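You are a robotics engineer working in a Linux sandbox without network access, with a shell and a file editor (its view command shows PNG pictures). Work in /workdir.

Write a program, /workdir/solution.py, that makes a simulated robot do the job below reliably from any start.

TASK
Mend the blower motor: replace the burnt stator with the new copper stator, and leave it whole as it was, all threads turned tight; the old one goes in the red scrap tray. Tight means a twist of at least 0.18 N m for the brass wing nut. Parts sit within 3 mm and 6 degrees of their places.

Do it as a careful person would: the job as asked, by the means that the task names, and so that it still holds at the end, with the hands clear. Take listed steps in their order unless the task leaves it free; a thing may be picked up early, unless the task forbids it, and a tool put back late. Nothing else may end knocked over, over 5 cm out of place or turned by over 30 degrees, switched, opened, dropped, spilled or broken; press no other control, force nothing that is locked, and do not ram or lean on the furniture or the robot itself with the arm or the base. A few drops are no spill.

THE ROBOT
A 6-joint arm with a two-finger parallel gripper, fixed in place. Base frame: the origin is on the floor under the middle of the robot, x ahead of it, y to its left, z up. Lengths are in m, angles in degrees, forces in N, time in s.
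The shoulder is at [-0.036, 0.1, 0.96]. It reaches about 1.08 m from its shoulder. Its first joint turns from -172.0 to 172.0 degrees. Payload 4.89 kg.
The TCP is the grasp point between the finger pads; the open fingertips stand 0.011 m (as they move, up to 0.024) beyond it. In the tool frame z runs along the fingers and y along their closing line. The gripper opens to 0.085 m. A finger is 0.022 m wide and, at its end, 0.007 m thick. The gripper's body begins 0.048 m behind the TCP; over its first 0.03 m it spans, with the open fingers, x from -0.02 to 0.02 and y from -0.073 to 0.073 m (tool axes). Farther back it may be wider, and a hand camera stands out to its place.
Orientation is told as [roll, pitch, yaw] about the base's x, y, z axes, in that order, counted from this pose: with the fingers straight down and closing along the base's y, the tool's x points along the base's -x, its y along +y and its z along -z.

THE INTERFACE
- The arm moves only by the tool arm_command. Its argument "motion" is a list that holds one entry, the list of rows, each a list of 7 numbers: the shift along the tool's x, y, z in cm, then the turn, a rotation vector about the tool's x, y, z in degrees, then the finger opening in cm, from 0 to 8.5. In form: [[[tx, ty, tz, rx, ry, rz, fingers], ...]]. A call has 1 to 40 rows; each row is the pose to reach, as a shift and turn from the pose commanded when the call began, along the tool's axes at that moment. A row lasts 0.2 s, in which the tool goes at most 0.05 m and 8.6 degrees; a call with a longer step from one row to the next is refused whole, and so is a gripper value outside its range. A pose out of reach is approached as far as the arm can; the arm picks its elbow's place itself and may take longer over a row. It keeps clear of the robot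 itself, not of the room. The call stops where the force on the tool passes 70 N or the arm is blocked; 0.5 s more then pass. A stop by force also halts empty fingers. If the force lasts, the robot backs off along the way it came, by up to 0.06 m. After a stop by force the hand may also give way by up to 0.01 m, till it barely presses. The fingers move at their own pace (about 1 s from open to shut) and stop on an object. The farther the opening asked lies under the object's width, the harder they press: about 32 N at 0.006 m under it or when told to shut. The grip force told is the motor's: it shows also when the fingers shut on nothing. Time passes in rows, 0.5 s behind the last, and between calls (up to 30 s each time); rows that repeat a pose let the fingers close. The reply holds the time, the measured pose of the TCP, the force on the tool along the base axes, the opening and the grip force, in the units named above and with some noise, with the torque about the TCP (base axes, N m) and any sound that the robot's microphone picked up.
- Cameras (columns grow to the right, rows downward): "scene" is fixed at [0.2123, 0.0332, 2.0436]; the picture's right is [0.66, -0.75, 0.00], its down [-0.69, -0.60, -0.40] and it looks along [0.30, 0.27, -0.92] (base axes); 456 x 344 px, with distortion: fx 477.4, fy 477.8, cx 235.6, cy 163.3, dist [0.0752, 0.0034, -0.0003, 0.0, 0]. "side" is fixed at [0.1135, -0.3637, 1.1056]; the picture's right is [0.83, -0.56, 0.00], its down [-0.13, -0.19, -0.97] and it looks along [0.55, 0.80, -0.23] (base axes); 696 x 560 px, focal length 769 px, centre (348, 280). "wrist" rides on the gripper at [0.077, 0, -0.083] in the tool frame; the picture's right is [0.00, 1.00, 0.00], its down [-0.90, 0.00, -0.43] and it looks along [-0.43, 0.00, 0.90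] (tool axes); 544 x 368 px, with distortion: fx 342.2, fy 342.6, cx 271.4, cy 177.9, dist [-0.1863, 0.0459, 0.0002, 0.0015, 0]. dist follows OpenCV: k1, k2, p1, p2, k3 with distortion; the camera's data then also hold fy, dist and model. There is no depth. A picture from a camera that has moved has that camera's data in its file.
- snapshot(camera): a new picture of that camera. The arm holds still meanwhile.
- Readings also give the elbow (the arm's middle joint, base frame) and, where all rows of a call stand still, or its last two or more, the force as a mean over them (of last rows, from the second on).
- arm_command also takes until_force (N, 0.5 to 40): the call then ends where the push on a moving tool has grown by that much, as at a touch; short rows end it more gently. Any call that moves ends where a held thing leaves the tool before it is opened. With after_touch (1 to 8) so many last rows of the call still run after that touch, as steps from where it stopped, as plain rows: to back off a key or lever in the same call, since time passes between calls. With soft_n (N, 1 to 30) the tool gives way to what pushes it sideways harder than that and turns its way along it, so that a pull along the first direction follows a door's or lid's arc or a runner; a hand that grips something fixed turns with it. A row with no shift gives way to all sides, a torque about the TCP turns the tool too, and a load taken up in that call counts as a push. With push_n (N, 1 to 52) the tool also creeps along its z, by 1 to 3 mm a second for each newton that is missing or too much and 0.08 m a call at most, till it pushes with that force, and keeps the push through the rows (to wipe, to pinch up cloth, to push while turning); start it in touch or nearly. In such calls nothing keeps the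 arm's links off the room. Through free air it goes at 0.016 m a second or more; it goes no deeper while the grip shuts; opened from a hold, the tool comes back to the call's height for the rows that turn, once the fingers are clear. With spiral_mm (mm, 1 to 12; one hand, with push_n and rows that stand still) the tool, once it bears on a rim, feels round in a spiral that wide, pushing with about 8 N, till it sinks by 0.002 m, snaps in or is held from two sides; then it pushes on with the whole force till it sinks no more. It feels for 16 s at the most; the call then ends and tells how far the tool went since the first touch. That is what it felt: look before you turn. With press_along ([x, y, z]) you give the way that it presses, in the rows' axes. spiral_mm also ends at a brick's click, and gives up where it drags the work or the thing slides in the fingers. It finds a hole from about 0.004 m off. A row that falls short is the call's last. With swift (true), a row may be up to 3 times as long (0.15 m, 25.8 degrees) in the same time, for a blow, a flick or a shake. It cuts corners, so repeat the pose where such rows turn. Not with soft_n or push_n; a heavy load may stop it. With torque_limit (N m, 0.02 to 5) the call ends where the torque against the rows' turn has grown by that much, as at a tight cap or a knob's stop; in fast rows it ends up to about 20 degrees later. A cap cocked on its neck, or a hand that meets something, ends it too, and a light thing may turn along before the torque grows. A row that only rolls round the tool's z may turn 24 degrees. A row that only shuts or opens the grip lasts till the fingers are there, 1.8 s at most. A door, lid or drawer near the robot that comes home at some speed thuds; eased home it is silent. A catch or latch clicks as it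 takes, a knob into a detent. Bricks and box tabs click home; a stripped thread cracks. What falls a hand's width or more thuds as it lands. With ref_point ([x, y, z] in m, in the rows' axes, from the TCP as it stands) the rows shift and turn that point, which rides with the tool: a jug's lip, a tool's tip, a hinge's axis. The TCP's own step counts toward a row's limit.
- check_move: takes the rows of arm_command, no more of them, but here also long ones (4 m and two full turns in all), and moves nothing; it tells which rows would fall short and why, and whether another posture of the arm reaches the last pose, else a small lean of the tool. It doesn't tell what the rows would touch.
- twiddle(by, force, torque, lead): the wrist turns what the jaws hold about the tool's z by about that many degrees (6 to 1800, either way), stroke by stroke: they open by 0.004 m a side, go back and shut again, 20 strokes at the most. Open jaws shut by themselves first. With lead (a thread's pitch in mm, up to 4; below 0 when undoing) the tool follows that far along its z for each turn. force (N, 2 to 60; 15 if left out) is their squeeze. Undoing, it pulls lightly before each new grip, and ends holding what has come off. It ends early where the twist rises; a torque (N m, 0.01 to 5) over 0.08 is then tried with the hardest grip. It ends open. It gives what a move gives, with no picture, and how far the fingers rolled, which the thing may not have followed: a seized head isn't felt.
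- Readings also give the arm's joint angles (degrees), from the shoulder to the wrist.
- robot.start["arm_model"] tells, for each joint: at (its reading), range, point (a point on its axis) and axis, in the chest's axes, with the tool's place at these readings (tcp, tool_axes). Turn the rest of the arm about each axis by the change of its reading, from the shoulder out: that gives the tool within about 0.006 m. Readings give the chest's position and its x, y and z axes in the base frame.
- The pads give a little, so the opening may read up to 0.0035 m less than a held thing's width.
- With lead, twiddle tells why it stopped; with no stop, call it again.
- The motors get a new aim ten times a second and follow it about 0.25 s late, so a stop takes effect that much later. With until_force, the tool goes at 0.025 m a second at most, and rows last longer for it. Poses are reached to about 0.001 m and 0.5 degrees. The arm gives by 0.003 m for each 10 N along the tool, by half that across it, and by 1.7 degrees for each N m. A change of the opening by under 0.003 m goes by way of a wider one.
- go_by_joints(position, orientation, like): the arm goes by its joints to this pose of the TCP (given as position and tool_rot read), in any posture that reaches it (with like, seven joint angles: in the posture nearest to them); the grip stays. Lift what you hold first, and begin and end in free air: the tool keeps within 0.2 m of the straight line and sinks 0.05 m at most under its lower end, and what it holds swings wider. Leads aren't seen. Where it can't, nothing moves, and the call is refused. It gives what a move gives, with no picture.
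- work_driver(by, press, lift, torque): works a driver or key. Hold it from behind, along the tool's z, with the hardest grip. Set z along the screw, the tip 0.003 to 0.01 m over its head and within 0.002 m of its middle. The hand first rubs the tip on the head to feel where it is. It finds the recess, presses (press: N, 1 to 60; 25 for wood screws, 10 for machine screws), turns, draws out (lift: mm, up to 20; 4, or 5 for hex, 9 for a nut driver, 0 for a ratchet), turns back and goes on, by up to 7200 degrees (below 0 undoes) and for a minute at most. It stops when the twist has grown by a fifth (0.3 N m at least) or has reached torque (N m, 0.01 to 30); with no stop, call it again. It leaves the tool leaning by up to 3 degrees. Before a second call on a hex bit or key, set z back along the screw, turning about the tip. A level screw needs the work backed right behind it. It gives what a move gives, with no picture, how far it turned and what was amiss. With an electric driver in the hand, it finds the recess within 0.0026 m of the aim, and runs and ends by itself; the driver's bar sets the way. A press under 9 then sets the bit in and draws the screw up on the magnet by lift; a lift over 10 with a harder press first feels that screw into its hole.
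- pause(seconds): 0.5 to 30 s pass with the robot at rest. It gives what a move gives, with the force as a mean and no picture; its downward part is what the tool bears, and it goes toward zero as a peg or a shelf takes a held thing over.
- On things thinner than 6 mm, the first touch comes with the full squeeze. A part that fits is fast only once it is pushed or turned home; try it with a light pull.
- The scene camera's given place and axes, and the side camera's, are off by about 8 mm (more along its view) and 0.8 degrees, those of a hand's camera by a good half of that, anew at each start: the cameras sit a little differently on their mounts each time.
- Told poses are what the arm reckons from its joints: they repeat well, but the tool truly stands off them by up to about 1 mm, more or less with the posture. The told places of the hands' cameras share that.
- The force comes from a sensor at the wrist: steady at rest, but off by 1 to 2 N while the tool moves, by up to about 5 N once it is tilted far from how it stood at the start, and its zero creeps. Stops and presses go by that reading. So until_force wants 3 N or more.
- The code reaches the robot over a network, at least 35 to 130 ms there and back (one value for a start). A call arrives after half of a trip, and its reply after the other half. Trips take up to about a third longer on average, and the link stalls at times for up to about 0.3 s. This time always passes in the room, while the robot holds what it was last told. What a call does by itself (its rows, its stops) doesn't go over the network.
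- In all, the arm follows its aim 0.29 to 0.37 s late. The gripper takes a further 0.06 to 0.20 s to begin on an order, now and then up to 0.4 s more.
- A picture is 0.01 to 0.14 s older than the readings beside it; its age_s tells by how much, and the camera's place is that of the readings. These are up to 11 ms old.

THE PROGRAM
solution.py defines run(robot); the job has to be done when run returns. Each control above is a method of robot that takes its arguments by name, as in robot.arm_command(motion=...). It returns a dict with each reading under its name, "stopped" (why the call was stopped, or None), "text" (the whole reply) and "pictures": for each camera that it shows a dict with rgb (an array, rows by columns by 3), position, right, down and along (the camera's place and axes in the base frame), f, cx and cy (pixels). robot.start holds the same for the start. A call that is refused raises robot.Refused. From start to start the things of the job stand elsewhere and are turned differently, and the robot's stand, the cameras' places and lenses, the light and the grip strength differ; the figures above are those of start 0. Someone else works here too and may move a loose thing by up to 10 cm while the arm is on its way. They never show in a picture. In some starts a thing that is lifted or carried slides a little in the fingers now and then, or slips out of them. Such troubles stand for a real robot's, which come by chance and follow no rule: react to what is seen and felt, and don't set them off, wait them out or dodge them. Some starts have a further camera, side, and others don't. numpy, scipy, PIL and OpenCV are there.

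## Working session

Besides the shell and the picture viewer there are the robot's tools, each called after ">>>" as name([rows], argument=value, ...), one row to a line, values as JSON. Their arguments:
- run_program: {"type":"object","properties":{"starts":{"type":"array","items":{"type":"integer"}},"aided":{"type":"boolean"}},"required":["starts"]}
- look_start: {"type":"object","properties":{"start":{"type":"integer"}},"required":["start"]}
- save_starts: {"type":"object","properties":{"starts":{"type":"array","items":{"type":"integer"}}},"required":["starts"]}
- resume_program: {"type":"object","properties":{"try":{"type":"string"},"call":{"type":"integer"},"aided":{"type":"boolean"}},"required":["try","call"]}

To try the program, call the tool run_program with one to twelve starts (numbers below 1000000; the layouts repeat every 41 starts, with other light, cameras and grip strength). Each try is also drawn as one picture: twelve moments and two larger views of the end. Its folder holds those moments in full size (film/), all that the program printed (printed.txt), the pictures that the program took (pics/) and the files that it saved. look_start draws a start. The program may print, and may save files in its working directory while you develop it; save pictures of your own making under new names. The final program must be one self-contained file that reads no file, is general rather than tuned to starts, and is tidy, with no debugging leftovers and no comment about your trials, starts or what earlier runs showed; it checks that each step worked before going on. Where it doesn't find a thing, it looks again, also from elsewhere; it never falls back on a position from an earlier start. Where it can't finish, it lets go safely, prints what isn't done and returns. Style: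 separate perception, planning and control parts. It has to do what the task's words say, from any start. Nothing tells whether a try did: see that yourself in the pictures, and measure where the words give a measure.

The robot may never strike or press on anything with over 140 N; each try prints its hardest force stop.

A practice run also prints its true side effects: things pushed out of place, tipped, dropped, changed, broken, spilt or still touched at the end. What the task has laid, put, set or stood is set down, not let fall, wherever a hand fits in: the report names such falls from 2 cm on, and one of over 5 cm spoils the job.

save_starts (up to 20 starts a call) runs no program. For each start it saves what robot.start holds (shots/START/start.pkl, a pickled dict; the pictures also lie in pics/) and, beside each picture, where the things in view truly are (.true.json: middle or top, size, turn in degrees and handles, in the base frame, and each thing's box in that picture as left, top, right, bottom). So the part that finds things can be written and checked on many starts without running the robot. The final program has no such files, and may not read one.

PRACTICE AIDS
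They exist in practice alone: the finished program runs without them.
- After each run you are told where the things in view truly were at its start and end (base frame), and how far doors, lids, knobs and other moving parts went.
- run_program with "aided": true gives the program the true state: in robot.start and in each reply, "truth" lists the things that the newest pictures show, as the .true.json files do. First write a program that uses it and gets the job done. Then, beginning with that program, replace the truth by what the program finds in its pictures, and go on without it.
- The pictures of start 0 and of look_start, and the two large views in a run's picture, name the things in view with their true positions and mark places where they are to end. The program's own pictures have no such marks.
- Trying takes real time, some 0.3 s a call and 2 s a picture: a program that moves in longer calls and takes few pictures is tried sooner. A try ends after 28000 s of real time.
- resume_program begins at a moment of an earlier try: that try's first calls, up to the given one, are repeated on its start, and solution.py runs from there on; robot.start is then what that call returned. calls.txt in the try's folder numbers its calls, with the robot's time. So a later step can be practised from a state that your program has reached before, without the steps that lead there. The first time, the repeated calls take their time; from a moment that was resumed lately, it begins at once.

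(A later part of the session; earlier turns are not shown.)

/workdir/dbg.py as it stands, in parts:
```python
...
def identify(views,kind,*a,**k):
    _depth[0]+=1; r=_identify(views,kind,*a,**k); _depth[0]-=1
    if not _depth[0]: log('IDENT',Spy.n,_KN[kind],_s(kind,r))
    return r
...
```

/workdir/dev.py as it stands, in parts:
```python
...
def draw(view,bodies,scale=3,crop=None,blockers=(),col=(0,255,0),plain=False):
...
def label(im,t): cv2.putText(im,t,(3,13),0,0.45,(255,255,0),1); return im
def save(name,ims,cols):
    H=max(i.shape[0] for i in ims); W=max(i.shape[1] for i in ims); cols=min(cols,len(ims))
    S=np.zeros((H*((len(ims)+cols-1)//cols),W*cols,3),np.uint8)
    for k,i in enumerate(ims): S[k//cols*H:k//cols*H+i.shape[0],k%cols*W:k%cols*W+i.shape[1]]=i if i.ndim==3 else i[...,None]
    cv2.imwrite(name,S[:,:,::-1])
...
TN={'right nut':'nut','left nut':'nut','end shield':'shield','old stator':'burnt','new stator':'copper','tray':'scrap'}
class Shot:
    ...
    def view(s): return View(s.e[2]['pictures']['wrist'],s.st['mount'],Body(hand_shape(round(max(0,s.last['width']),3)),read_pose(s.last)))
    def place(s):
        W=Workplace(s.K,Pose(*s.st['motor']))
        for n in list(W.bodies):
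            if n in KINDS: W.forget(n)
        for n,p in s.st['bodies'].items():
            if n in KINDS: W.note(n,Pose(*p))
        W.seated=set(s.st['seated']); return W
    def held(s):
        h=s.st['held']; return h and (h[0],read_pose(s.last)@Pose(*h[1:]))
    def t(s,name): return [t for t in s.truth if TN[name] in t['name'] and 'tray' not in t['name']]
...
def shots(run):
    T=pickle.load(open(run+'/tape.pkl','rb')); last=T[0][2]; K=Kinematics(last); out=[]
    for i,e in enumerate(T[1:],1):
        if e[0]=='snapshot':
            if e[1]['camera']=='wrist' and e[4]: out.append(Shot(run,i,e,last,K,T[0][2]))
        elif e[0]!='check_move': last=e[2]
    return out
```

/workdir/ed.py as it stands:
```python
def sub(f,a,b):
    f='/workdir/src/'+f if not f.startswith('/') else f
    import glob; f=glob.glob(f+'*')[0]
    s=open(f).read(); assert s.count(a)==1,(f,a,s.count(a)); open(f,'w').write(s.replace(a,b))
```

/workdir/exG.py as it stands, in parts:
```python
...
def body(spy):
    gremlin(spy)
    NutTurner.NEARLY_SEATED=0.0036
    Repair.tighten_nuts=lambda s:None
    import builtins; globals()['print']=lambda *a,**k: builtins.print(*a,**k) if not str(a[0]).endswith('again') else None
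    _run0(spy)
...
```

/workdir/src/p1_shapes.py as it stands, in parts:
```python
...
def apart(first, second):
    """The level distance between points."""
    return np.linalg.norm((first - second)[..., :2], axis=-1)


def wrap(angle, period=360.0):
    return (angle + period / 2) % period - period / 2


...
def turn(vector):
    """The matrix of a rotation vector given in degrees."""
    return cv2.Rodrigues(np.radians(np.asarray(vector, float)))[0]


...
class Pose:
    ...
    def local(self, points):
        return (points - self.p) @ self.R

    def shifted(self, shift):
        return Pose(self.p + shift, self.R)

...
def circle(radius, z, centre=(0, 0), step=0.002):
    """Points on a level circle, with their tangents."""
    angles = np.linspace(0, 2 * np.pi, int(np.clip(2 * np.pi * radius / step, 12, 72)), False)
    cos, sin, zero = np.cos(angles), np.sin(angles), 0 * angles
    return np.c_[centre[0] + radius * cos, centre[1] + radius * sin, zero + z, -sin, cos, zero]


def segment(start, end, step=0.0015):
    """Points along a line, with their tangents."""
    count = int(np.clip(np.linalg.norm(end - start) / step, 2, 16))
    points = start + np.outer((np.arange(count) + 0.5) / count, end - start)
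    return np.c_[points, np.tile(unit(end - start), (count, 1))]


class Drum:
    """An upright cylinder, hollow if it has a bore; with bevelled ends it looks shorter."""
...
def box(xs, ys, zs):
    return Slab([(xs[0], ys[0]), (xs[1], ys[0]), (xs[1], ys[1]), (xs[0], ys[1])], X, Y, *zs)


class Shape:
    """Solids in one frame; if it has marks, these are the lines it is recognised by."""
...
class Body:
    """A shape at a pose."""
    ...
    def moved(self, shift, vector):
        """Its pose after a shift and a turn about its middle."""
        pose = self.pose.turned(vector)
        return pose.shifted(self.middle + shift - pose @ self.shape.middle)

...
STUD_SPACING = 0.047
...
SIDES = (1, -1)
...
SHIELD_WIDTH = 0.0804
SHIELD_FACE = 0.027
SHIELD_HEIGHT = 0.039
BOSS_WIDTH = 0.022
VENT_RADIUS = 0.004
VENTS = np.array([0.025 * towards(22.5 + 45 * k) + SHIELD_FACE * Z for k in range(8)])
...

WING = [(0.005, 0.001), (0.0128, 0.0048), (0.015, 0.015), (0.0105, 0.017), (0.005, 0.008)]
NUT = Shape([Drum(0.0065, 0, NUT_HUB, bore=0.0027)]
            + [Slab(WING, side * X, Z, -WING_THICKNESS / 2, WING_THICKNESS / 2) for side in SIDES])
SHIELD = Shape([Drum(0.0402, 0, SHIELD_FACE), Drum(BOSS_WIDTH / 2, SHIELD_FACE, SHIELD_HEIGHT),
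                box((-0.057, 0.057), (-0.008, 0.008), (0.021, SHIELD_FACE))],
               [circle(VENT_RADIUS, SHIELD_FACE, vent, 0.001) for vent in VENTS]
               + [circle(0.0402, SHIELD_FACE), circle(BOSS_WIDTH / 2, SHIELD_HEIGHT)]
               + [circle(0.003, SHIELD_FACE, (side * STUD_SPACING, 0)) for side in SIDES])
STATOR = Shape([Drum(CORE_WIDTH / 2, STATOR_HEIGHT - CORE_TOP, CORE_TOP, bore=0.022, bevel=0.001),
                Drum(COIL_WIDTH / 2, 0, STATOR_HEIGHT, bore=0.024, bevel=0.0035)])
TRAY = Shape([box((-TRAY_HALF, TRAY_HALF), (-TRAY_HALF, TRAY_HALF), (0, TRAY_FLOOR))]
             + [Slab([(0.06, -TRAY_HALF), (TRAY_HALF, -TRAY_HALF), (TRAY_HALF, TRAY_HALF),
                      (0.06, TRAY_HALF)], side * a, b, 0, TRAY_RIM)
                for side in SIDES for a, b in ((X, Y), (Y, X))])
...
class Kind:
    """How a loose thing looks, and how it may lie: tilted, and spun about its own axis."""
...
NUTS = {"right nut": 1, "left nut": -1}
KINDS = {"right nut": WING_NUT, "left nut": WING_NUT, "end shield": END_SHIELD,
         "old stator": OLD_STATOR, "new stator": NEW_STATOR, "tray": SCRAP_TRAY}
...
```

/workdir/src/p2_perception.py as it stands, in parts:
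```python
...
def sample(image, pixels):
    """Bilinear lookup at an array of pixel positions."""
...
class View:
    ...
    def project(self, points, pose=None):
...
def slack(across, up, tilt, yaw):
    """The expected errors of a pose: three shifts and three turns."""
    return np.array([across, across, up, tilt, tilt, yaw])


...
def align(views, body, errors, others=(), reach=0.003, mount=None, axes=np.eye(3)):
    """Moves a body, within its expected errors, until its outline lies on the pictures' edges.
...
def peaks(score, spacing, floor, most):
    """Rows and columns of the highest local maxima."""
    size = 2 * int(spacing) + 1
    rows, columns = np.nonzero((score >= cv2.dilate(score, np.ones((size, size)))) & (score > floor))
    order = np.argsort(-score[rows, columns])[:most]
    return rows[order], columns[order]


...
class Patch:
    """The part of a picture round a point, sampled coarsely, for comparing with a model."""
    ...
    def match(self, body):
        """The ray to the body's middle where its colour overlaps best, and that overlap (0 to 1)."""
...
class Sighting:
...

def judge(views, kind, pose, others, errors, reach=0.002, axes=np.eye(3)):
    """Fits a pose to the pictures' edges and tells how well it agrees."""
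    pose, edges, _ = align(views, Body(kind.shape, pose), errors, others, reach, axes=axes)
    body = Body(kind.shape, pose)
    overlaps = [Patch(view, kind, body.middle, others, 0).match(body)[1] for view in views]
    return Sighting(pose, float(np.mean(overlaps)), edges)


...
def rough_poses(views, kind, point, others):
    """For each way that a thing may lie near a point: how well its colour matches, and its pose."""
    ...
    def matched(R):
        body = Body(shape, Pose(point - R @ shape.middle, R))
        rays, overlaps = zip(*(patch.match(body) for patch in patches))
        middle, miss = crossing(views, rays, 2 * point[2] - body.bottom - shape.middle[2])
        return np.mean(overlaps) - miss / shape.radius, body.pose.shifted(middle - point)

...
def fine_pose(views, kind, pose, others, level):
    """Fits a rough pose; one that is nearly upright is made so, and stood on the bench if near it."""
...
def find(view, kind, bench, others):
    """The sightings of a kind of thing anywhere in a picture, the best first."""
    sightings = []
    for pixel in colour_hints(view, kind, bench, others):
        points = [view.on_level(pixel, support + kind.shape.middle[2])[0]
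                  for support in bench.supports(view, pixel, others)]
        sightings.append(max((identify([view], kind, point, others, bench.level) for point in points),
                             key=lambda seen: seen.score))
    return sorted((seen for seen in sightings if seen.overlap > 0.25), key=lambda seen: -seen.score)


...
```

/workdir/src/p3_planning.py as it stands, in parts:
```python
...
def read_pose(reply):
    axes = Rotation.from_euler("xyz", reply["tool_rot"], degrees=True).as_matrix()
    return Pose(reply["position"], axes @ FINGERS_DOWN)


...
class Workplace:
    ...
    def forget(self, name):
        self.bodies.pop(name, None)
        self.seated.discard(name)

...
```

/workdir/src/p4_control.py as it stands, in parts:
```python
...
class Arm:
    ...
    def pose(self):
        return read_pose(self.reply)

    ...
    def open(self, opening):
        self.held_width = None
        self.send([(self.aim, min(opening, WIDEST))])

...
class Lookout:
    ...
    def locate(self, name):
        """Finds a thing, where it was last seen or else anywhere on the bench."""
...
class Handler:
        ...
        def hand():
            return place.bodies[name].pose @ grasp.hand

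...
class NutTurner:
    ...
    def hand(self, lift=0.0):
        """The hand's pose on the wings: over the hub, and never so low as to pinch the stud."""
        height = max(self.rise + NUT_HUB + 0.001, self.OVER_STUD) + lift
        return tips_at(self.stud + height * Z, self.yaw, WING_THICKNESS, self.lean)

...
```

```bash
cd /workdir; grep -hE "^(IDENT|UPSET|DROP|TOOK|STUCK)" runs/027_start27/log.txt | tail -22 | cut -c1-130; cat > t30.py <<'E'
exec(open('dev.py').read())
ims=[]
for run,ii in (('runs/027_start27',(303,305)),('runs/027_start8',(278,280))):
    S=shots(run)
    for i in ii:
        s=[s for s in S if s.i>=i][0]; v=s.view(); t=s.t('end shield')[0]; print(s.id,s.tag,t)
        P=Pose((0,0,0),turn(t['yaw']*Z)@turn(180*X)); P=P.shifted(np.array(t['centre'])+s.off-P@SHIELD.middle)
        ims.append(label(draw(v,[Body(SHIELD,P)],2.6,110,plain=True),s.id))
save('v/a.png',ims,2)
E
python3 t30.py
```

```text
IDENT 273 new stator ov 0.72 ed 0.64 err [ 0.5 -0.1 -0.7] tilt 17/162 dyaw -21.0
TOOK new stator lean 17 in part 0 w 0.0728/0.0730
IDENT 295 end shield ov 0.69 ed 0.23 err [ -4.4 -15.8  21.1] tilt 73/180 dyaw 23.7
IDENT 295 end shield ov 0.79 ed 0.55 err [-1.2 -0.7  9.1] tilt 156/180 dyaw 9.6
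UPSET 297 the end shield is not where it was
IDENT 305 end shield ov 0.80 ed 0.62 err [0.4 0.3 1.6] tilt 165/180 dyaw -6.2
UPSET 313 the fingers missed the end shield
IDENT 319 end shield ov 0.81 ed 0.70 err [-0.  -1.2  4.6] tilt 167/180 dyaw -3.5
UPSET 321 the end shield is not where it was
IDENT 329 end shield ov 0.82 ed 0.72 err [ 0.1 -0.5  1.8] tilt 166/180 dyaw -3.7
UPSET 331 the end shield is not where it was
IDENT 339 end shield ov 0.80 ed 0.64 err [ 0.4 -0.6  1.8] tilt 166/180 dyaw -6.0
UPSET 347 the fingers missed the end shield
IDENT 353 end shield ov 0.81 ed 0.63 err [0.7 0.1 1.4] tilt 166/180 dyaw -5.3
TOOK end shield lean 47 in part 135 w 0.0832/0.0804
DROP 361 end shield lift at [-0.141 -0.212  0.079]
UPSET 362 dropped
IDENT 370 end shield ov 0.81 ed 0.74 err [0.1 0.2 2. ] tilt 167/180 dyaw -0.8
UPSET 375 the end shield is not where it was
IDENT 383 end shield ov 0.81 ed 0.74 err [-0.1  0.3  1.8] tilt 165/180 dyaw -3.7
UPSET 388 the end shield is not where it was
STUCK 388 the same step goes wrong again and again
027s27:303 fit_shield.locate.examine {'name': 'motor end shield', 'centre': [0.509, 0.738, 0.754], 'size': [0.114, 0.081, 0.039], 'yaw': -130.0, 'tilt': 180, 'foot_top_z': [0.735, 0.774]}
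027s27:305 fit_shield.locate.examine {'name': 'motor end shield', 'centre': [0.509, 0.738, 0.754], 'size': [0.114, 0.081, 0.039], 'yaw': -130.0, 'tilt': 180, 'foot_top_z': [0.735, 0.774]}
027s8:278 fit_shield.locate.examine {'name': 'motor end shield', 'centre': [0.587, 0.558, 0.754], 'size': [0.114, 0.081, 0.039], 'yaw': 39.0, 'tilt': 180, 'foot_top_z': [0.735, 0.774]}
027s8:280 fit_shield.locate.examine {'name': 'motor end shield', 'centre': [0.587, 0.558, 0.754], 'size': [0.114, 0.081, 0.039], 'yaw': 39.0, 'tilt': 180, 'foot_top_z': [0.735, 0.774]}
```

View /workdir/v/a.png

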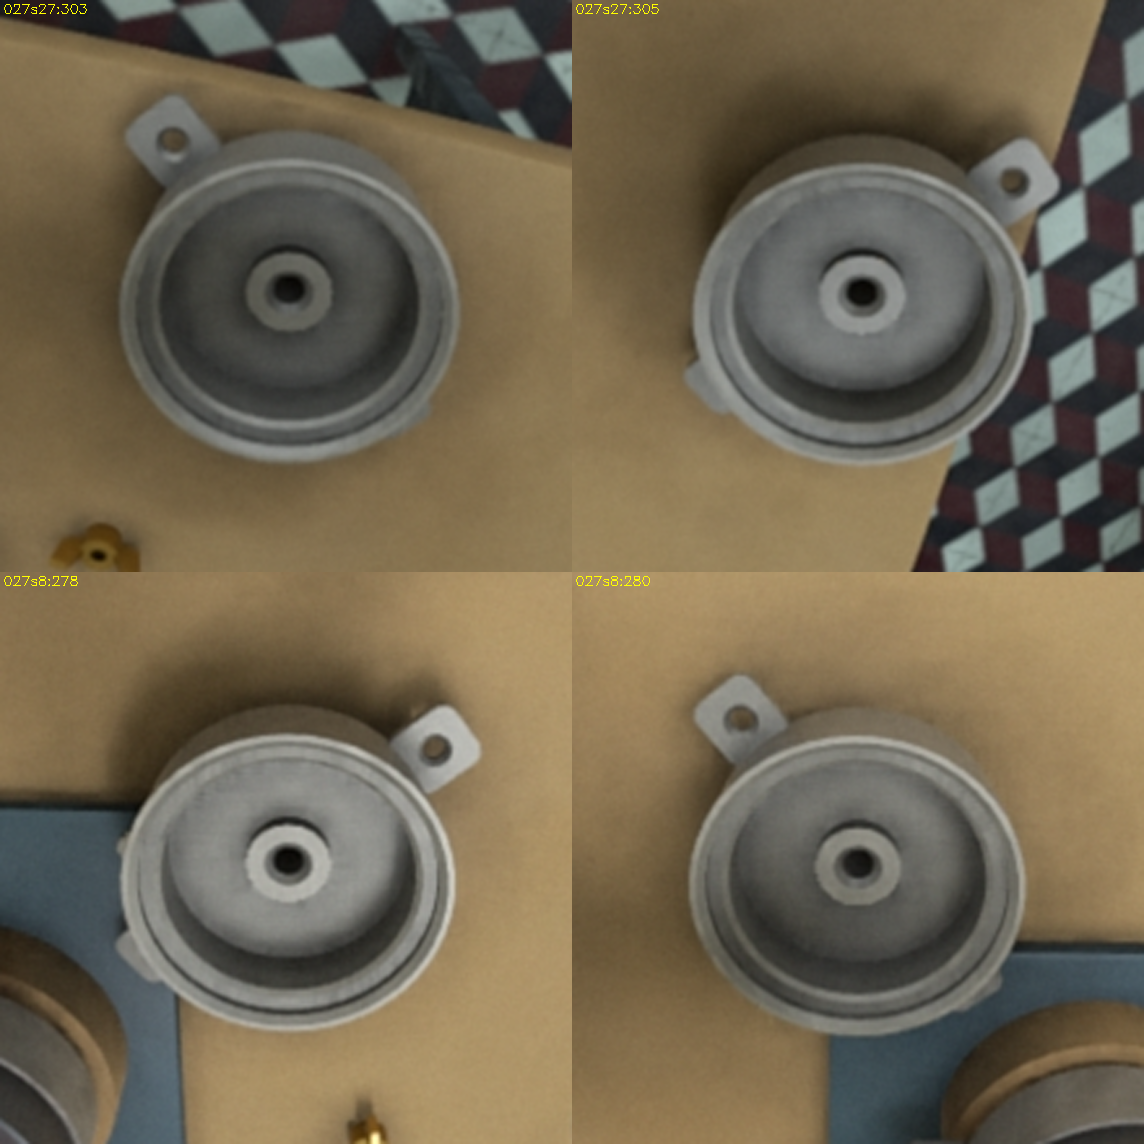

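```bash
cd /workdir; cat > t30.py <<'E'
exec(open('dev.py').read())
items=[]
UND=Shape([Drum(0.0402,0,0.021,bore=0.033),Drum(0.0402,0.021,SHIELD_FACE)],[circle(0.0402,0),circle(0.0402,SHIELD_FACE)]+[circle(0.003,0.021,(s*STUD_SPACING,0)) for s in SIDES])
for run,ii in (('runs/027_start27',(303,305)),('runs/027_start8',(278,280))):
    S=shots(run); vs=[]
    for i in ii:
        s=[s for s in S if s.i>=i][0]; vs.append(s.view()); t=s.t('end shield')[0]
    P=Pose((0,0,0),turn(t['yaw']*Z)@turn(180*X)); P=P.shifted(np.array(t['centre'])+s.off-P@SHIELD.middle)
    P2,sh,_=align(vs,Body(UND,P),slack(.001,0,0,1),reach=0.0012); print((P2.p-P.p)*1000,sh)
    items+=[(v,P2) for v in vs]
rs=np.arange(0.002,0.042,0.0002); zs=np.arange(-0.002,0.026,0.0005)
G=np.zeros((len(zs),len(rs)))
a=np.linspace(0,2*np.pi,90,False)
for v,P in items:
    for i,z in enumerate(zs):
        pts=np.stack([np.outer(rs,np.cos(a)),np.outer(rs,np.sin(a)),np.full((len(rs),90),z)],-1)
        L=np.log(sample(v.smooth[...,1],v.project(P@pts))+6)
        G[i]+=np.sqrt(abs(np.gradient(L,axis=0))).mean(1)
r,c=peaks(np.float32(G),3,0,14)
for i,j in zip(r,c): print('r %.1f z %.1f  %.2f'%(rs[j]*1000,zs[i]*1000,G[i,j]))
E
python3 t30.py
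```

```text
[ 0.4125 -0.1696  0.    ] 0.4721359312534332
[0.8899 0.4628 0.    ] 0.6147245764732361
r 3.6 z 19.5  1.30
r 11.0 z 17.0  0.77
r 8.4 z 25.5  0.75
r 39.4 z 6.5  0.74
r 7.4 z 25.5  0.74
r 32.4 z 8.0  0.72
r 38.2 z 4.5  0.70
r 40.0 z 0.0  0.70
r 7.4 z 10.5  0.70
r 41.0 z 0.5  0.69
r 2.0 z 9.0  0.67
r 36.8 z 15.0  0.62
r 35.6 z 13.5  0.60
r 34.6 z -1.0  0.59
```

```bash
cd /workdir; cat > t31.py <<'E'
exec(open('dev.py').read())
rows=[]
for run in sorted(glob.glob('runs/02[567]_*')):
  try: S=shots(run)
  except Exception as e: continue
  for s in S:
    if not s.tag.endswith('confirm'): continue
    W=s.place(); hand=read_pose(s.last); held=s.held()
    if held and 'pick' not in s.tag: name='tray'
    else: name=min((n for n in W.bodies if n in KINDS and n!='tray' and n not in W.seated),key=lambda n:np.linalg.norm(np.cross(W.bodies[n].middle-hand.p,hand.axis)))
    kind=KINDS[name]; body=W.bodies[name]; v=s.view()
    others=W.others(name)+([Body(KINDS[held[0]].shape,held[1])] if held else [])
    r=kind.shape.radius
    ray,best=Patch(v,kind,body.middle,others,0.6*r).match(body); here=Patch(v,kind,body.middle,others,0).match(body)[1]
    miss=np.linalg.norm(np.cross(ray,body.middle-v.pose.p))
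    j=judge([v],kind,body.pose,others,slack(0.001,0,0,2*bool(kind.period)))
    ts=[t for t in s.truth if TN[name] in t['name']]
    err=min([apart(np.array(t.get('centre',t.get('top')))+s.off,body.middle) for t in ts],default=9)
    rows.append((name.split()[-1] if 'stator' not in name else name,s.id,err*1000,body.pose.tilt,here,best,miss*1000,j.edges,best<0.3 or miss>0.002+0.1*r))
pickle.dump(rows,open('v/conf.pkl','wb'))
for k in sorted({r[0] for r in rows}):
    ok=np.array([r[4:8] for r in rows if r[0]==k and r[2]<3 and not r[8]])
    print(k,len(ok),'min',ok.min(0),'max',ok.max(0),'gain',(ok[:,1]-ok[:,0]).max())
    for r in rows:
        if r[0]==k and (r[8] or r[2]>=3): print('   %s err %.1f tilt %.0f here %.2f best %.2f miss %.1f ed %.2f %s'%r[1:])
E
time python3 t31.py
```

```text
new stator 80 min [0.639  0.6633 0.     0.3912] max [0.8092 0.8092 2.126  0.6969] gain 0.06606203317642212
   025s16:146 err 73.2 tilt 0 here -0.00 best 0.11 miss 19.5 ed 0.08 True
nut 130 min [0.4637 0.4913 0.     0.4416] max [0.9188 0.9204 0.9425 0.8279] gain 0.03970259428024292
old stator 34 min [0.6067 0.6067 0.     0.2593] max [0.9567 0.9567 4.2565 0.5974] gain 0.02454930543899536
   027s4:149 err 0.2 tilt 28 here 0.56 best 0.57 miss 25.5 ed 0.27 True
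   027s4:183 err 0.5 tilt 43 here 0.46 best 0.52 miss 7.7 ed 0.33 True
shield 92 min [0.495 0.533 0.    0.   ] max [0.9301 0.9301 4.7143 0.8127] gain 0.03794199228286743
   025s9:193 err 96.7 tilt 0 here 0.00 best 0.18 miss 41.9 ed 0.01 True
   026s12:159 err 82.3 tilt 0 here 0.03 best 0.28 miss 51.5 ed 0.02 True
   027s0:137 err 0.5 tilt 45 here 0.92 best 0.96 miss 46.9 ed 0.73 True
   027s0:151 err 0.7 tilt 45 here 0.92 best 0.96 miss 47.0 ed 0.80 True
   027s0:201 err 219.2 tilt 72 here 0.38 best 0.69 miss 26.4 ed 0.13 True
   027s27:147 err 191.5 tilt 0 here 0.81 best 0.98 miss 53.4 ed 0.14 True
   027s27:297 err 1.5 tilt 156 here 0.46 best 0.56 miss 19.9 ed 0.27 True
   027s27:321 err 1.1 tilt 167 here 0.57 best 0.59 miss 10.0 ed 0.09 True
   027s27:331 err 0.4 tilt 166 here 0.55 best 0.59 miss 10.5 ed 0.09 True
   027s27:375 err 9000.0 tilt 167 here 0.59 best 0.72 miss 9.7 ed 0.11 True
   027s27:388 err 1.5 tilt 165 here 0.57 best 0.72 miss 13.2 ed 0.13 True
   027s28:144 err 252.4 tilt 3 here 0.88 best 0.94 miss 27.8 ed 0.19 True
   027s28:154 err 201.3 tilt 89 here 0.57 best 0.95 miss 39.3 ed 0.19 True
   027s28:170 err 222.8 tilt 67 here 0.73 best 0.97 miss 36.9 ed 0.24 True
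   027s28:203 err 562.4 tilt 89 here 0.94 best 0.97 miss 41.3 ed 0.14 True
   027s4:314 err 67.9 tilt 0 here 0.08 best 0.47 miss 51.6 ed 0.06 True
   027s8:282 err 1.3 tilt 154 here 0.56 best 0.68 miss 20.2 ed 0.05 True
   027s8:292 err 2.3 tilt 156 here 0.54 best 0.67 miss 23.5 ed 0.11 True
tray 23 min [0.9082 0.917  0.     0.2029] max [0.9686 0.9686 5.1387 0.6075] gain 0.04046952724456787
   025s3:128 err 3.8 tilt 0 here 0.91 best 0.95 miss 5.1 ed 0.54 False
   025s7:130 err 3.2 tilt 0 here 0.90 best 0.95 miss 5.1 ed 0.37 False
   026s18:133 err 3.1 tilt 0 here 0.90 best 0.95 miss 5.1 ed 0.38 False
real	0m21.647s
user	0m20.121s
sys	0m1.260s
```

```bash
cd /workdir; cat > e1.py <<'E'
from ed import sub
sub('p1','''SHIELD = Shape([Drum(0.0402, 0, SHIELD_FACE), Drum(BOSS_WIDTH / 2, SHIELD_FACE, SHIELD_HEIGHT),
                box((-0.057, 0.057), (-0.008, 0.008), (0.021, SHIELD_FACE))],
               [circle(VENT_RADIUS, SHIELD_FACE, vent, 0.001) for vent in VENTS]
               + [circle(0.0402, SHIELD_FACE), circle(BOSS_WIDTH / 2, SHIELD_HEIGHT)]
               + [circle(0.003, SHIELD_FACE, (side * STUD_SPACING, 0)) for side in SIDES])
''','''SHIELD = Shape([Drum(SHIELD_WIDTH / 2, 0, LUG_UNDERSIDE, bore=0.037),
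                Drum(SHIELD_WIDTH / 2, LUG_UNDERSIDE, SHIELD_FACE),
                Drum(BOSS_WIDTH / 2, 0.017, SHIELD_HEIGHT),
                box((-0.057, 0.057), (-0.008, 0.008), (LUG_UNDERSIDE, SHIELD_FACE))],
               [circle(VENT_RADIUS, SHIELD_FACE, vent, 0.001) for vent in VENTS]
               + [circle(SHIELD_WIDTH / 2, z) for z in (0, SHIELD_FACE)] + [circle(0.0325, 0.008)]
               + [circle(BOSS_WIDTH / 2, z) for z in (0.017, SHIELD_HEIGHT)]
               + [circle(0.003, z, (side * STUD_SPACING, 0))
                  for side in SIDES for z in (LUG_UNDERSIDE, SHIELD_FACE)])
''')
sub('p1','SHIELD_FACE = 0.027\n','LUG_UNDERSIDE = 0.021\nSHIELD_FACE = 0.027\n')
sub('p1','''    period: float
    tilts: tuple = ()
    spins: tuple = (0,)
''','''    period: float
    least_edges: float
    tilts: tuple = ()
    spins: tuple = (0,)
''')
sub('p1','''WING_NUT = Kind(NUT, "brass", (0, 1, 2), 180, (30, 60, 90, 121, 150), (0, 90))
END_SHIELD = Kind(SHIELD, "steel", (0, 1, 2), 180, (20, 45, 70, 90, 120, 145, 165), (0, 45, 90, 135))
NEW_STATOR = Kind(STATOR, "copper", (1,), 0, (12, 25, 45, 70, 90))
OLD_STATOR = Kind(STATOR, "burnt", (0, 1), 0, (12, 25, 45, 70, 90))
SCRAP_TRAY = Kind(TRAY, "red", (0, 1, 2, 3, 4), 90)
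''','''WING_NUT = Kind(NUT, "brass", (0, 1, 2), 180, 0.35, (30, 60, 90, 121, 150), (0, 90))
END_SHIELD = Kind(SHIELD, "steel", (0, 1, 2, 3), 180, 0.42, (20, 45, 70, 90, 120, 155, 180),
                  (0, 45, 90, 135))
NEW_STATOR = Kind(STATOR, "copper", (1,), 0, 0.3, (12, 25, 45, 70, 90))
OLD_STATOR = Kind(STATOR, "burnt", (0, 1), 0, 0.25, (12, 25, 45, 70, 90))
SCRAP_TRAY = Kind(TRAY, "red", (0, 1, 2, 3, 4), 90, 0.2)
''')
sub('p2','''    @property
    def plausible(self):
        return self.overlap > 0.35 and self.overlap + self.edges > 0.85
''','''    def fits(self, kind):
        return self.overlap > 0.35 and self.edges > kind.least_edges and self.overlap + self.edges > 0.85
''')
sub('p2','''    ray, overlap = Patch(view, kind, body.middle, others, 0.6 * radius).match(body)
    miss = np.linalg.norm(np.cross(ray, body.middle - view.pose.p))
    return overlap < 0.3 or miss > 0.002 + 0.1 * radius
''','''    (_, here), (ray, best) = (Patch(view, kind, body.middle, others, margin).match(body)
                              for margin in (0, 0.6 * radius))
    miss = np.linalg.norm(np.cross(ray, body.middle - view.pose.p))
    return here < 0.25 or (best > here + 0.08 and miss > 0.002 + 0.1 * radius)
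''')
sub('p2','''    for tilt, spin in [(0, 0), *itertools.product(kind.tilts, kind.spins)]:
        attitude = turn(tilt * X) @ turn(spin * Z)
        yaws = np.arange(0, 360 if tilt else kind.period or 1, 15)
        yield max((matched(turn(yaw * Z) @ attitude) for yaw in yaws), key=lambda match: match[0])
''','''    for tilt in (0, *kind.tilts):
        flat = tilt in (0, 180)
        for spin in (0,) if flat else kind.spins:
            attitude = turn(tilt * X) @ turn(spin * Z)
            yaws = np.arange(0, (kind.period or 1) if flat else 360, 15)
            overlap, pose = max((matched(turn(yaw * Z) @ attitude) for yaw in yaws), key=itemgetter(0))
            yield overlap + flat, pose
''')
sub('p2','''    upright, *tilted = rough_poses(views, kind, point, others)
    tilted.sort(key=lambda match: -match[0])
    return max((fine_pose(views, kind, pose, others, level)
                for _, pose in [upright, *tilted[:2 * len(views)]]), key=lambda seen: seen.score)
''','''    rough = sorted(rough_poses(views, kind, point, others), key=itemgetter(0), reverse=True)
    return max((fine_pose(views, kind, pose, others, level) for _, pose in rough[:3 * len(views)]),
               key=lambda seen: seen.score)
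''')
sub('p1','from functools import lru_cache, partial\n','from functools import lru_cache, partial\nfrom operator import itemgetter\n')
sub('p4','seen[0].plausible','seen[0].fits(KINDS[name])')
sub('p4','''        if seen.plausible:
''','''        if seen.fits(kind):
''')
sub('p4','return seen.plausible','return seen.fits(kind)')
E
python3 e1.py
cat > t32.py <<'E'
exec(open('dev.py').read())
import re
def pairs(pattern):
    for run in sorted(glob.glob('runs/'+pattern)):
        try: S=shots(run)
        except Exception: continue
        L=open(run+'/log.txt').read(); done=set()
        for m in re.finditer(r'^IDENT (\d+) (.*?) ov (\S+) ed (\S+)',L,re.M):
            i=int(m[1]); k=[k for k,s in enumerate(S) if s.i==i]
            if not k or i in done: continue
            done.add(i); a,b=S[k[0]-1],S[k[0]]; W=b.place(); name=m[2]
            if 'nut' in name:
                hand=read_pose(b.last)@b.K.camera
                name=min((n for n in NUTS if n in W.bodies),key=lambda n:np.linalg.norm(np.cross(W.bodies[n].middle-hand.p,hand.axis)))
            yield a,b,name,W
def evaluate(a,b,name,W):
    kind=KINDS[name]; point=W.bodies[name].middle; W.forget(name); views=[a.view(),b.view()]
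    seen=identify(views,kind,point,W.others(),W.level)
    if np.linalg.norm(seen.pose@kind.shape.middle-point)>0.4*kind.shape.radius:
        seen=identify(views,kind,seen.pose@kind.shape.middle,W.others(),W.level)
    c=seen.pose@kind.shape.middle; ts=b.t(name) or a.t(name)
    t=min(ts,key=lambda t:np.linalg.norm(c-t['centre'])) if ts else None
    err=(c-b.off-t['centre'])*1000 if t else np.full(3,999.)
    hint=np.linalg.norm(point-b.off-t['centre'])*1000 if t else 999
    return seen,err,t,hint,views
if __name__=='__main__':
  kinds=sys.argv[2].split(','); only=len(sys.argv)>3; E=[]
  for a,b,name,W in pairs(sys.argv[1]):
    if not any(k in name for k in kinds): continue
    if only and not any(t.get('tilt',0)%180>3 or (t.get('tilt',0)>3 and 'stator' not in name) for t in b.t(name)): continue
    t0=time.time(); seen,err,t,hint,_=evaluate(a,b,name,W)
    if t and not t.get('tilt') and seen.pose.tilt<0.1 and np.linalg.norm(err)<3: E.append([*err,wrap(seen.pose.yaw-t['yaw'],180),seen.overlap,seen.edges]); continue
    print(b.id,name,'hint %.0f'%hint,'err',err.round(1),'tilt %.0f/%s'%(seen.pose.tilt,t and t.get('tilt')),'dyaw %.0f'%(wrap(seen.pose.yaw-t['yaw'],180) if t else 0),'ov %.2f ed %.2f'%(seen.overlap,seen.edges),seen.fits(KINDS[name]),'%.1fs'%(time.time()-t0))
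  if E: E=np.array(E); print(len(E),'mean',E.mean(0),'sd',E.std(0),'min',E.min(0))
E
time python3 t32.py '027_*' shield
```

```text
027s0:125 end shield hint 227 err [ 188.6 -126.   -67.2] tilt 85/45 dyaw -0 ov 0.75 ed 0.13 False 6.2s
027s0:129 end shield hint 245 err [ 202.6 -105.3  -46. ] tilt 5/45 dyaw 36 ov 0.66 ed 0.15 False 5.6s
027s0:135 end shield hint 3 err [ 0.5 -0.2  0.8] tilt 45/45 dyaw 0 ov 0.90 ed 0.82 True 2.0s
027s0:145 end shield hint 243 err [204.2 -88.4 -47.3] tilt 2/45 dyaw 36 ov 0.66 ed 0.22 False 3.5s
027s0:149 end shield hint 3 err [ 0.7 -0.2  0.2] tilt 45/45 dyaw 0 ov 0.90 ed 0.83 True 1.9s
027s0:159 end shield hint 236 err [ 186.3 -116.3   -8.1] tilt 5/45 dyaw 6 ov 0.62 ed 0.16 False 3.6s
027s0:163 end shield hint 201 err [208.3 -38.2 -42.6] tilt 0/45 dyaw 8 ov 0.71 ed 0.20 False 3.8s
027s0:169 end shield hint 213 err [178.5 -18.3  79.5] tilt 70/45 dyaw -14 ov 0.52 ed 0.20 False 3.7s
027s0:175 end shield hint 256 err [ 180.3 -117.8    5.3] tilt 122/45 dyaw 60 ov 0.74 ed 0.18 False 3.7s
027s0:181 end shield hint 264 err [ 191.  -164.9  -76.6] tilt 73/45 dyaw 21 ov 0.91 ed 0.57 True 1.9s
027s0:187 end shield hint 265 err [ 195.9 -128.   -33. ] tilt 173/45 dyaw 35 ov 0.68 ed 0.17 False 3.7s
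027s0:193 end shield hint 252 err [ 185.1 -114.8    3.4] tilt 171/45 dyaw -42 ov 0.69 ed 0.15 False 3.6s
027s0:199 end shield hint 229 err [192.4 -96.7  35.2] tilt 3/45 dyaw 22 ov 0.83 ed 0.18 False 3.7s
027s27:145 end shield hint 180 err [179.2 -42.9 -12.6] tilt 173/0 dyaw 5 ov 0.82 ed 0.21 False 3.8s
027s27:155 end shield hint 187 err [163.8 141.9 -63.1] tilt 3/0 dyaw 44 ov 0.57 ed 0.15 False 3.7s
027s27:176 end shield hint 5 err [-0.1 -0.1  0.6] tilt 178/180 dyaw 8 ov 0.82 ed 0.68 True 1.9s
027s27:295 end shield hint 63 err [-0.3  0.8  0.9] tilt 179/180 dyaw -82 ov 0.75 ed 0.71 True 3.7s
027s27:305 end shield hint 3 err [-0.3  0.3  1.2] tilt 178/180 dyaw -2 ov 0.83 ed 0.70 True 1.8s
027s27:319 end shield hint 3 err [-0.2 -0.4  1.6] tilt 178/180 dyaw -3 ov 0.84 ed 0.70 True 1.8s
027s27:329 end shield hint 3 err [-0.1 -0.2  0.9] tilt 178/180 dyaw -2 ov 0.84 ed 0.69 True 1.7s
027s27:339 end shield hint 3 err [-0.2 -0.6  1.3] tilt 178/180 dyaw -2 ov 0.84 ed 0.70 True 1.7s
027s27:353 end shield hint 3 err [0.  0.  1.1] tilt 178/180 dyaw -2 ov 0.84 ed 0.69 True 1.7s
027s27:370 end shield hint 3 err [0.  0.  1.5] tilt 178/180 dyaw -2 ov 0.83 ed 0.70 True 1.8s
027s27:383 end shield hint 4 err [-0.   0.3  1.3] tilt 179/180 dyaw -8 ov 0.80 ed 0.72 True 1.8s
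027s28:142 end shield hint 265 err [249.8 -38.2  -4.6] tilt 0/45 dyaw -48 ov 0.93 ed 0.17 False 3.5s
027s28:152 end shield hint 188 err [231.6 -75.8 -12.9] tilt 0/45 dyaw -74 ov 0.95 ed 0.16 False 3.4s
027s28:162 end shield hint 176 err [181.5 -88.7 -11.1] tilt 89/45 dyaw 1 ov 0.94 ed 0.21 False 3.4s
027s28:168 end shield hint 208 err [234.7 -49.6  41.4] tilt 120/45 dyaw -36 ov 0.95 ed 0.23 False 3.4s
027s28:178 end shield hint 217 err [  95.9 -209.6   27.3] tilt 176/45 dyaw -68 ov 0.85 ed 0.21 False 3.4s
027s28:182 end shield hint 66 err [-1.5 -0.5  4.5] tilt 45/45 dyaw 1 ov 0.87 ed 0.31 False 3.5s
027s28:201 end shield hint 880 err [ 378.2 -428.5  719.6] tilt 119/42 dyaw 82 ov 0.97 ed 0.23 False 3.5s
027s8:280 end shield hint 3 err [ 0.1 -0.4  1.1] tilt 179/180 dyaw -1 ov 0.81 ed 0.74 True 1.8s
027s8:290 end shield hint 5 err [ 0.  -0.4  1.4] tilt 179/180 dyaw 3 ov 0.80 ed 0.72 True 1.8s
027s8:300 end shield hint 228 err [273.9  83.8  66.2] tilt 3/180 dyaw -53 ov 0.78 ed 0.15 False 3.6s
027s8:306 end shield hint 294 err [271.8  72.5  83.1] tilt 125/180 dyaw -83 ov 0.94 ed 0.20 False 3.5s
027s8:312 end shield hint 328 err [277.8 150.   90.4] tilt 90/180 dyaw -66 ov 0.97 ed 0.22 False 1.7s
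027s8:318 end shield hint 328 err [266.9 157.6 102.6] tilt 92/180 dyaw 8 ov 0.95 ed 0.25 False 1.7s
027s8:324 end shield hint 326 err [304.  134.4  72.6] tilt 157/180 dyaw 54 ov -0.00 ed 0.12 False 3.4s
027s8:330 end shield hint 339 err [245.5 164.4  88.7] tilt 0/180 dyaw 8 ov 0.56 ed 0.13 False 3.5s
027s8:334 end shield hint 331 err [259.4 144.1  62. ] tilt 45/180 dyaw 14 ov 0.95 ed 0.14 False 3.5s
027s9:321 end shield hint 1090 err [ 705.3 -193.1  777.4] tilt 71/0 dyaw 74 ov 0.20 ed 0.26 False 3.5s
027s9:325 end shield hint 1108 err [807.7 223.9 717.9] tilt 149/0 dyaw 78 ov 0.42 ed 0.16 False 3.4s
027s9:331 end shield hint 1103 err [772.2 207.5 768.4] tilt 0/0 dyaw 61 ov 0.40 ed 0.20 False 3.5s
027s9:335 end shield hint 1103 err [786.2 175.7 779.6] tilt 121/0 dyaw 70 ov 0.40 ed 0.27 False 3.4s
027s9:341 end shield hint 1311 err [ 937.7 -584.7  707.7] tilt 172/0 dyaw -40 ov 0.62 ed 0.09 False 3.4s
027s9:345 end shield hint 1083 err [ 692.6 -158.6  772.6] tilt 91/0 dyaw -9 ov 0.22 ed 0.21 False 3.5s
027s9:351 end shield hint 1103 err [876.3 197.4 705.3] tilt 130/0 dyaw 67 ov 0.65 ed 0.50 True 3.4s
027s9:357 end shield hint 1152 err [783.9 200.7 721.4] tilt 43/0 dyaw -45 ov 0.33 ed 0.50 False 3.4s
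027s9:363 end shield hint 1201 err [ 937.8 -124.8  850.6] tilt 4/0 dyaw -22 ov 0.89 ed 0.23 False 3.4s
027s9:369 end shield hint 1272 err [ 928.9 -137.6  851.8] tilt 70/0 dyaw -9 ov 0.96 ed 0.23 False 1.7s
027s9:375 end shield hint 1268 err [ 940.7 -125.7  856.3] tilt 0/0 dyaw -45 ov 0.88 ed 0.23 False 1.7s
027s9:381 end shield hint 1278 err [ 927.6 -133.3  853.1] tilt 72/0 dyaw -41 ov 0.96 ed 0.25 False 1.7s
027s9:387 end shield hint 1272 err [ 946.6 -116.5  853.1] tilt 118/0 dyaw -83 ov 0.60 ed 0.33 False 1.7s
18 mean [ 0.0085  0.1334 -0.2666  0.1132  0.8901  0.8263] sd [0.2378 0.2081 0.4491 0.2319 0.0146 0.0317] min [-0.334  -0.4154 -0.5    -0.2799  0.8724  0.7735]
real	3m15.043s
user	3m14.777s
sys	0m0.380s
```

```bash
cd /workdir; cat > t33.py <<'E'
exec(open('t32.py').read().split("if __name__")[0])
def showpairs(ids,out='v/a.png',crop=100,scale=1.9,cols=4):
    ims=[]
    for id in ids:
        run,rest=id.split('s'); st,i=rest.split(':')
        for a,b,name,W in pairs(f'{run}_start{st}'):
            if b.i==int(i):
                seen,err,t,hint,views=evaluate(a,b,name,W); print(id,name,err.round(1),'%.0f'%seen.pose.tilt,'ov %.2f ed %.2f'%(seen.overlap,seen.edges),t and (W.motor.local(np.array(t['centre'])).round(3),t.get('tilt')))
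                ims+=[label(draw(v,[Body(KINDS[name].shape,seen.pose)],scale,crop,blockers=W.others()),id) for v in views]
    save(out,ims,cols)
if __name__=='__main__': showpairs(sys.argv[1:])
E
python3 t33.py 027s28:182 027s0:135 027s8:204 027s8:220 027s4:147 027s4:181; grep -E "^IDENT.*stator" runs/027_start25/log.txt | cut -c1-100
```

```text
027s28:182 end shield [-1.5 -0.5  4.5] 45 ov 0.87 ed 0.31 (array([-0.006, -0.021,  0.111]), 45)
027s0:135 end shield [ 0.5 -0.2  0.8] 45 ov 0.90 ed 0.82 (array([-0.006, -0.021,  0.111]), 45)
027s8:204 new stator [-0.5  0.   0.4] 36 ov 0.73 ed 0.64 (array([0.055, 0.007, 0.065]), 35)
027s8:220 new stator [-0.5  0.1  0.3] 34 ov 0.73 ed 0.66 (array([0.055, 0.007, 0.065]), 35)
027s4:147 old stator [-0.1  0.2  3. ] 28 ov 0.71 ed 0.33 (array([ 0.342, -0.045,  0.034]), 154)
027s4:181 old stator [-0.1 -0.5  0.3] 43 ov 0.70 ed 0.37 (array([ 0.341, -0.046,  0.033]), 155)
IDENT 163 old stator ov 0.92 ed 0.37 err [ 0.4  1.4 -3.1] tilt 4/34 dyaw -11.4
IDENT 163 old stator ov 0.94 ed 0.45 err [-0.1  1.5 -3.7] tilt 27/34 dyaw 17.7
IDENT 183 old stator ov 0.93 ed 0.57 err [-0.4 -0.3 -0.5] tilt 30/30 dyaw -0.6
IDENT 203 old stator ov 0.93 ed 0.59 err [-0.5  0.2 -1.1] tilt 30/31 dyaw -14.7
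IDENT 223 old stator ov 0.91 ed 0.31 err [ 0.2  0.6 -2.7] tilt 0/38 dyaw 16.3
IDENT 241 old stator ov 0.93 ed 0.51 err [ 0.   0.6 -2.1] tilt 32/34 dyaw 11.2
IDENT 262 old stator ov 0.92 ed 0.35 err [ 0.1  0.9 -1.1] tilt 17/33 dyaw 10.8
IDENT 282 old stator ov 0.91 ed 0.33 err [ 0.1 -0.2 -1.8] tilt 0/34 dyaw -17.2
```

View /workdir/v/a.png

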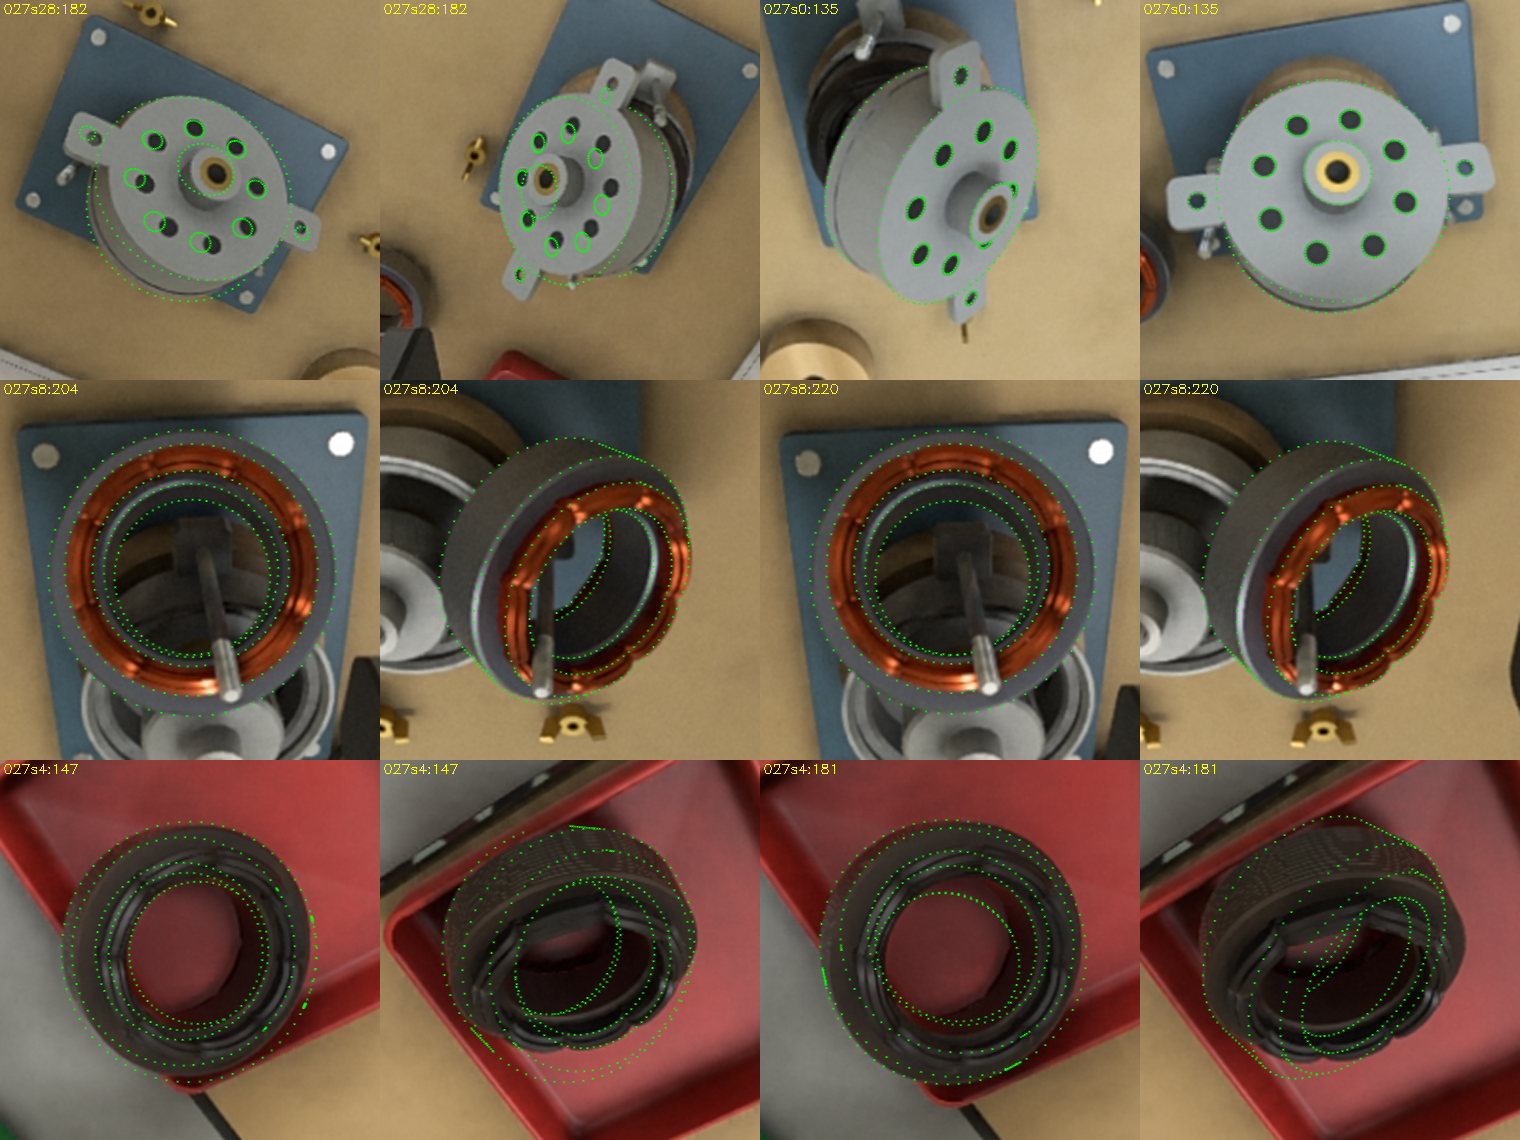

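```bash
cd /workdir; cat > e2.py <<'E'
from ed import sub
sub('p2','''    return max((fine_pose(views, kind, pose, others, level) for _, pose in rough[:3 * len(views)]),
               key=lambda seen: seen.score)
''','''    poses, best = [pose for _, pose in rough[:3 * len(views)]], None
    for _ in range(5):
        seen = max((fine_pose(views, kind, pose, others, level) for pose in poses), key=SCORE)
        if best and seen.score < best.score + 0.01:
            break
        best, body = seen, Body(kind.shape, seen.pose)
        if len(views) < 2 or not kind.tilts or seen.edges > 0.55:
            break
        poses = [body.moved(*change) for way in (X, -X, Y, -Y, Z, -Z) for change in
                 ((0.08 * kind.shape.radius * way, 0 * way), (0 * way, 12 * way), (0 * way, 28 * way))]
    return best
''')
sub('p2','''def judge(views''','''SCORE = attrgetter("score")


def judge(views''')
sub('p2','''        sightings.append(max((identify([view], kind, point, others, bench.level) for point in points),
                             key=lambda seen: seen.score))
    return sorted((seen for seen in sightings if seen.overlap > 0.25), key=lambda seen: -seen.score)
''','''        sightings.append(max((identify([view], kind, point, others, bench.level) for point in points),
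                             key=SCORE))
    return sorted((seen for seen in sightings if seen.overlap > 0.25), key=SCORE, reverse=True)
''')
sub('p1','from operator import itemgetter','from operator import attrgetter, itemgetter')
sub('p1','''               + [circle(0.003, z, (side * STUD_SPACING, 0))
                  for side in SIDES for z in (LUG_UNDERSIDE, SHIELD_FACE)])
''','''               + [mark for side in SIDES for z in (LUG_UNDERSIDE, SHIELD_FACE)
                  for mark in lug_marks(side, z)])
''')
sub('p1','''WING = [(0.005''','''
def lug_marks(side, z):
    """The hole and the two long edges of one of the shield's lugs."""
    return [circle(0.003, z, (side * STUD_SPACING, 0))] + [
        segment(np.array([side * 0.041, y, z]), np.array([side * 0.053, y, z])) for y in (-LUG, LUG)]


WING = [(0.005''')
sub('p1','LUG_UNDERSIDE = 0.021\n','LUG = 0.009\nLUG_UNDERSIDE = 0.021\n')
E
python3 e2.py; cat > t34.py <<'E'
exec(open('dev.py').read())
S=shots('runs/027_start0'); 
from itertools import product
for run,i in (('runs/026_start12',None),('runs/026_start10',None)):
    S=[s for s in shots(run) if 'fit_shield.locate.examine' in s.tag][:2]; vs=[s.view() for s in S]; W=S[1].place(); pt=W.bodies['end shield'].middle; W.forget('end shield')
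    P=identify(vs,END_SHIELD,pt,W.others(),W.level).pose
    for nm,mk in (('half',lambda d:[(x*s,d*t,SHIELD_FACE) for x in np.linspace(.043,.052,8) for s in SIDES for t in SIDES]),('end',lambda d:[((d+0.048)*s,y,SHIELD_FACE) for y in np.linspace(-.004,.004,8) for s in SIDES])):
        ds=np.arange(0.006,0.012,0.0002)
        prof=np.array([np.mean([sample(v.tones.steel,v.project(P@np.array(mk(d)))).mean() for v in vs]) for d in ds]); print(nm,[(round(d*1000,1),round(float(p),2)) for d,p in zip(ds.tolist(),prof)][4:26:2])
E
python3 t34.py
```

```text
half [(6.8, 1.0), (7.2, 1.0), (7.6, 1.0), (8.0, 1.0), (8.4, 1.0), (8.8, 0.96), (9.2, 0.85), (9.6, 0.6), (10.0, 0.34), (10.4, 0.23), (10.8, 0.15)]
end [(6.8, 1.0), (7.2, 1.0), (7.6, 1.0), (8.0, 1.0), (8.4, 1.0), (8.8, 0.99), (9.2, 0.88), (9.6, 0.56), (10.0, 0.18), (10.4, 0.02), (10.8, 0.0)]
half [(6.8, 1.0), (7.2, 1.0), (7.6, 1.0), (8.0, 1.0), (8.4, 1.0), (8.8, 0.98), (9.2, 0.87), (9.6, 0.59), (10.0, 0.3), (10.4, 0.14), (10.8, 0.06)]
end [(6.8, 1.0), (7.2, 1.0), (7.6, 1.0), (8.0, 1.0), (8.4, 1.0), (8.8, 0.99), (9.2, 0.86), (9.6, 0.47), (10.0, 0.15), (10.4, 0.02), (10.8, 0.0)]
```

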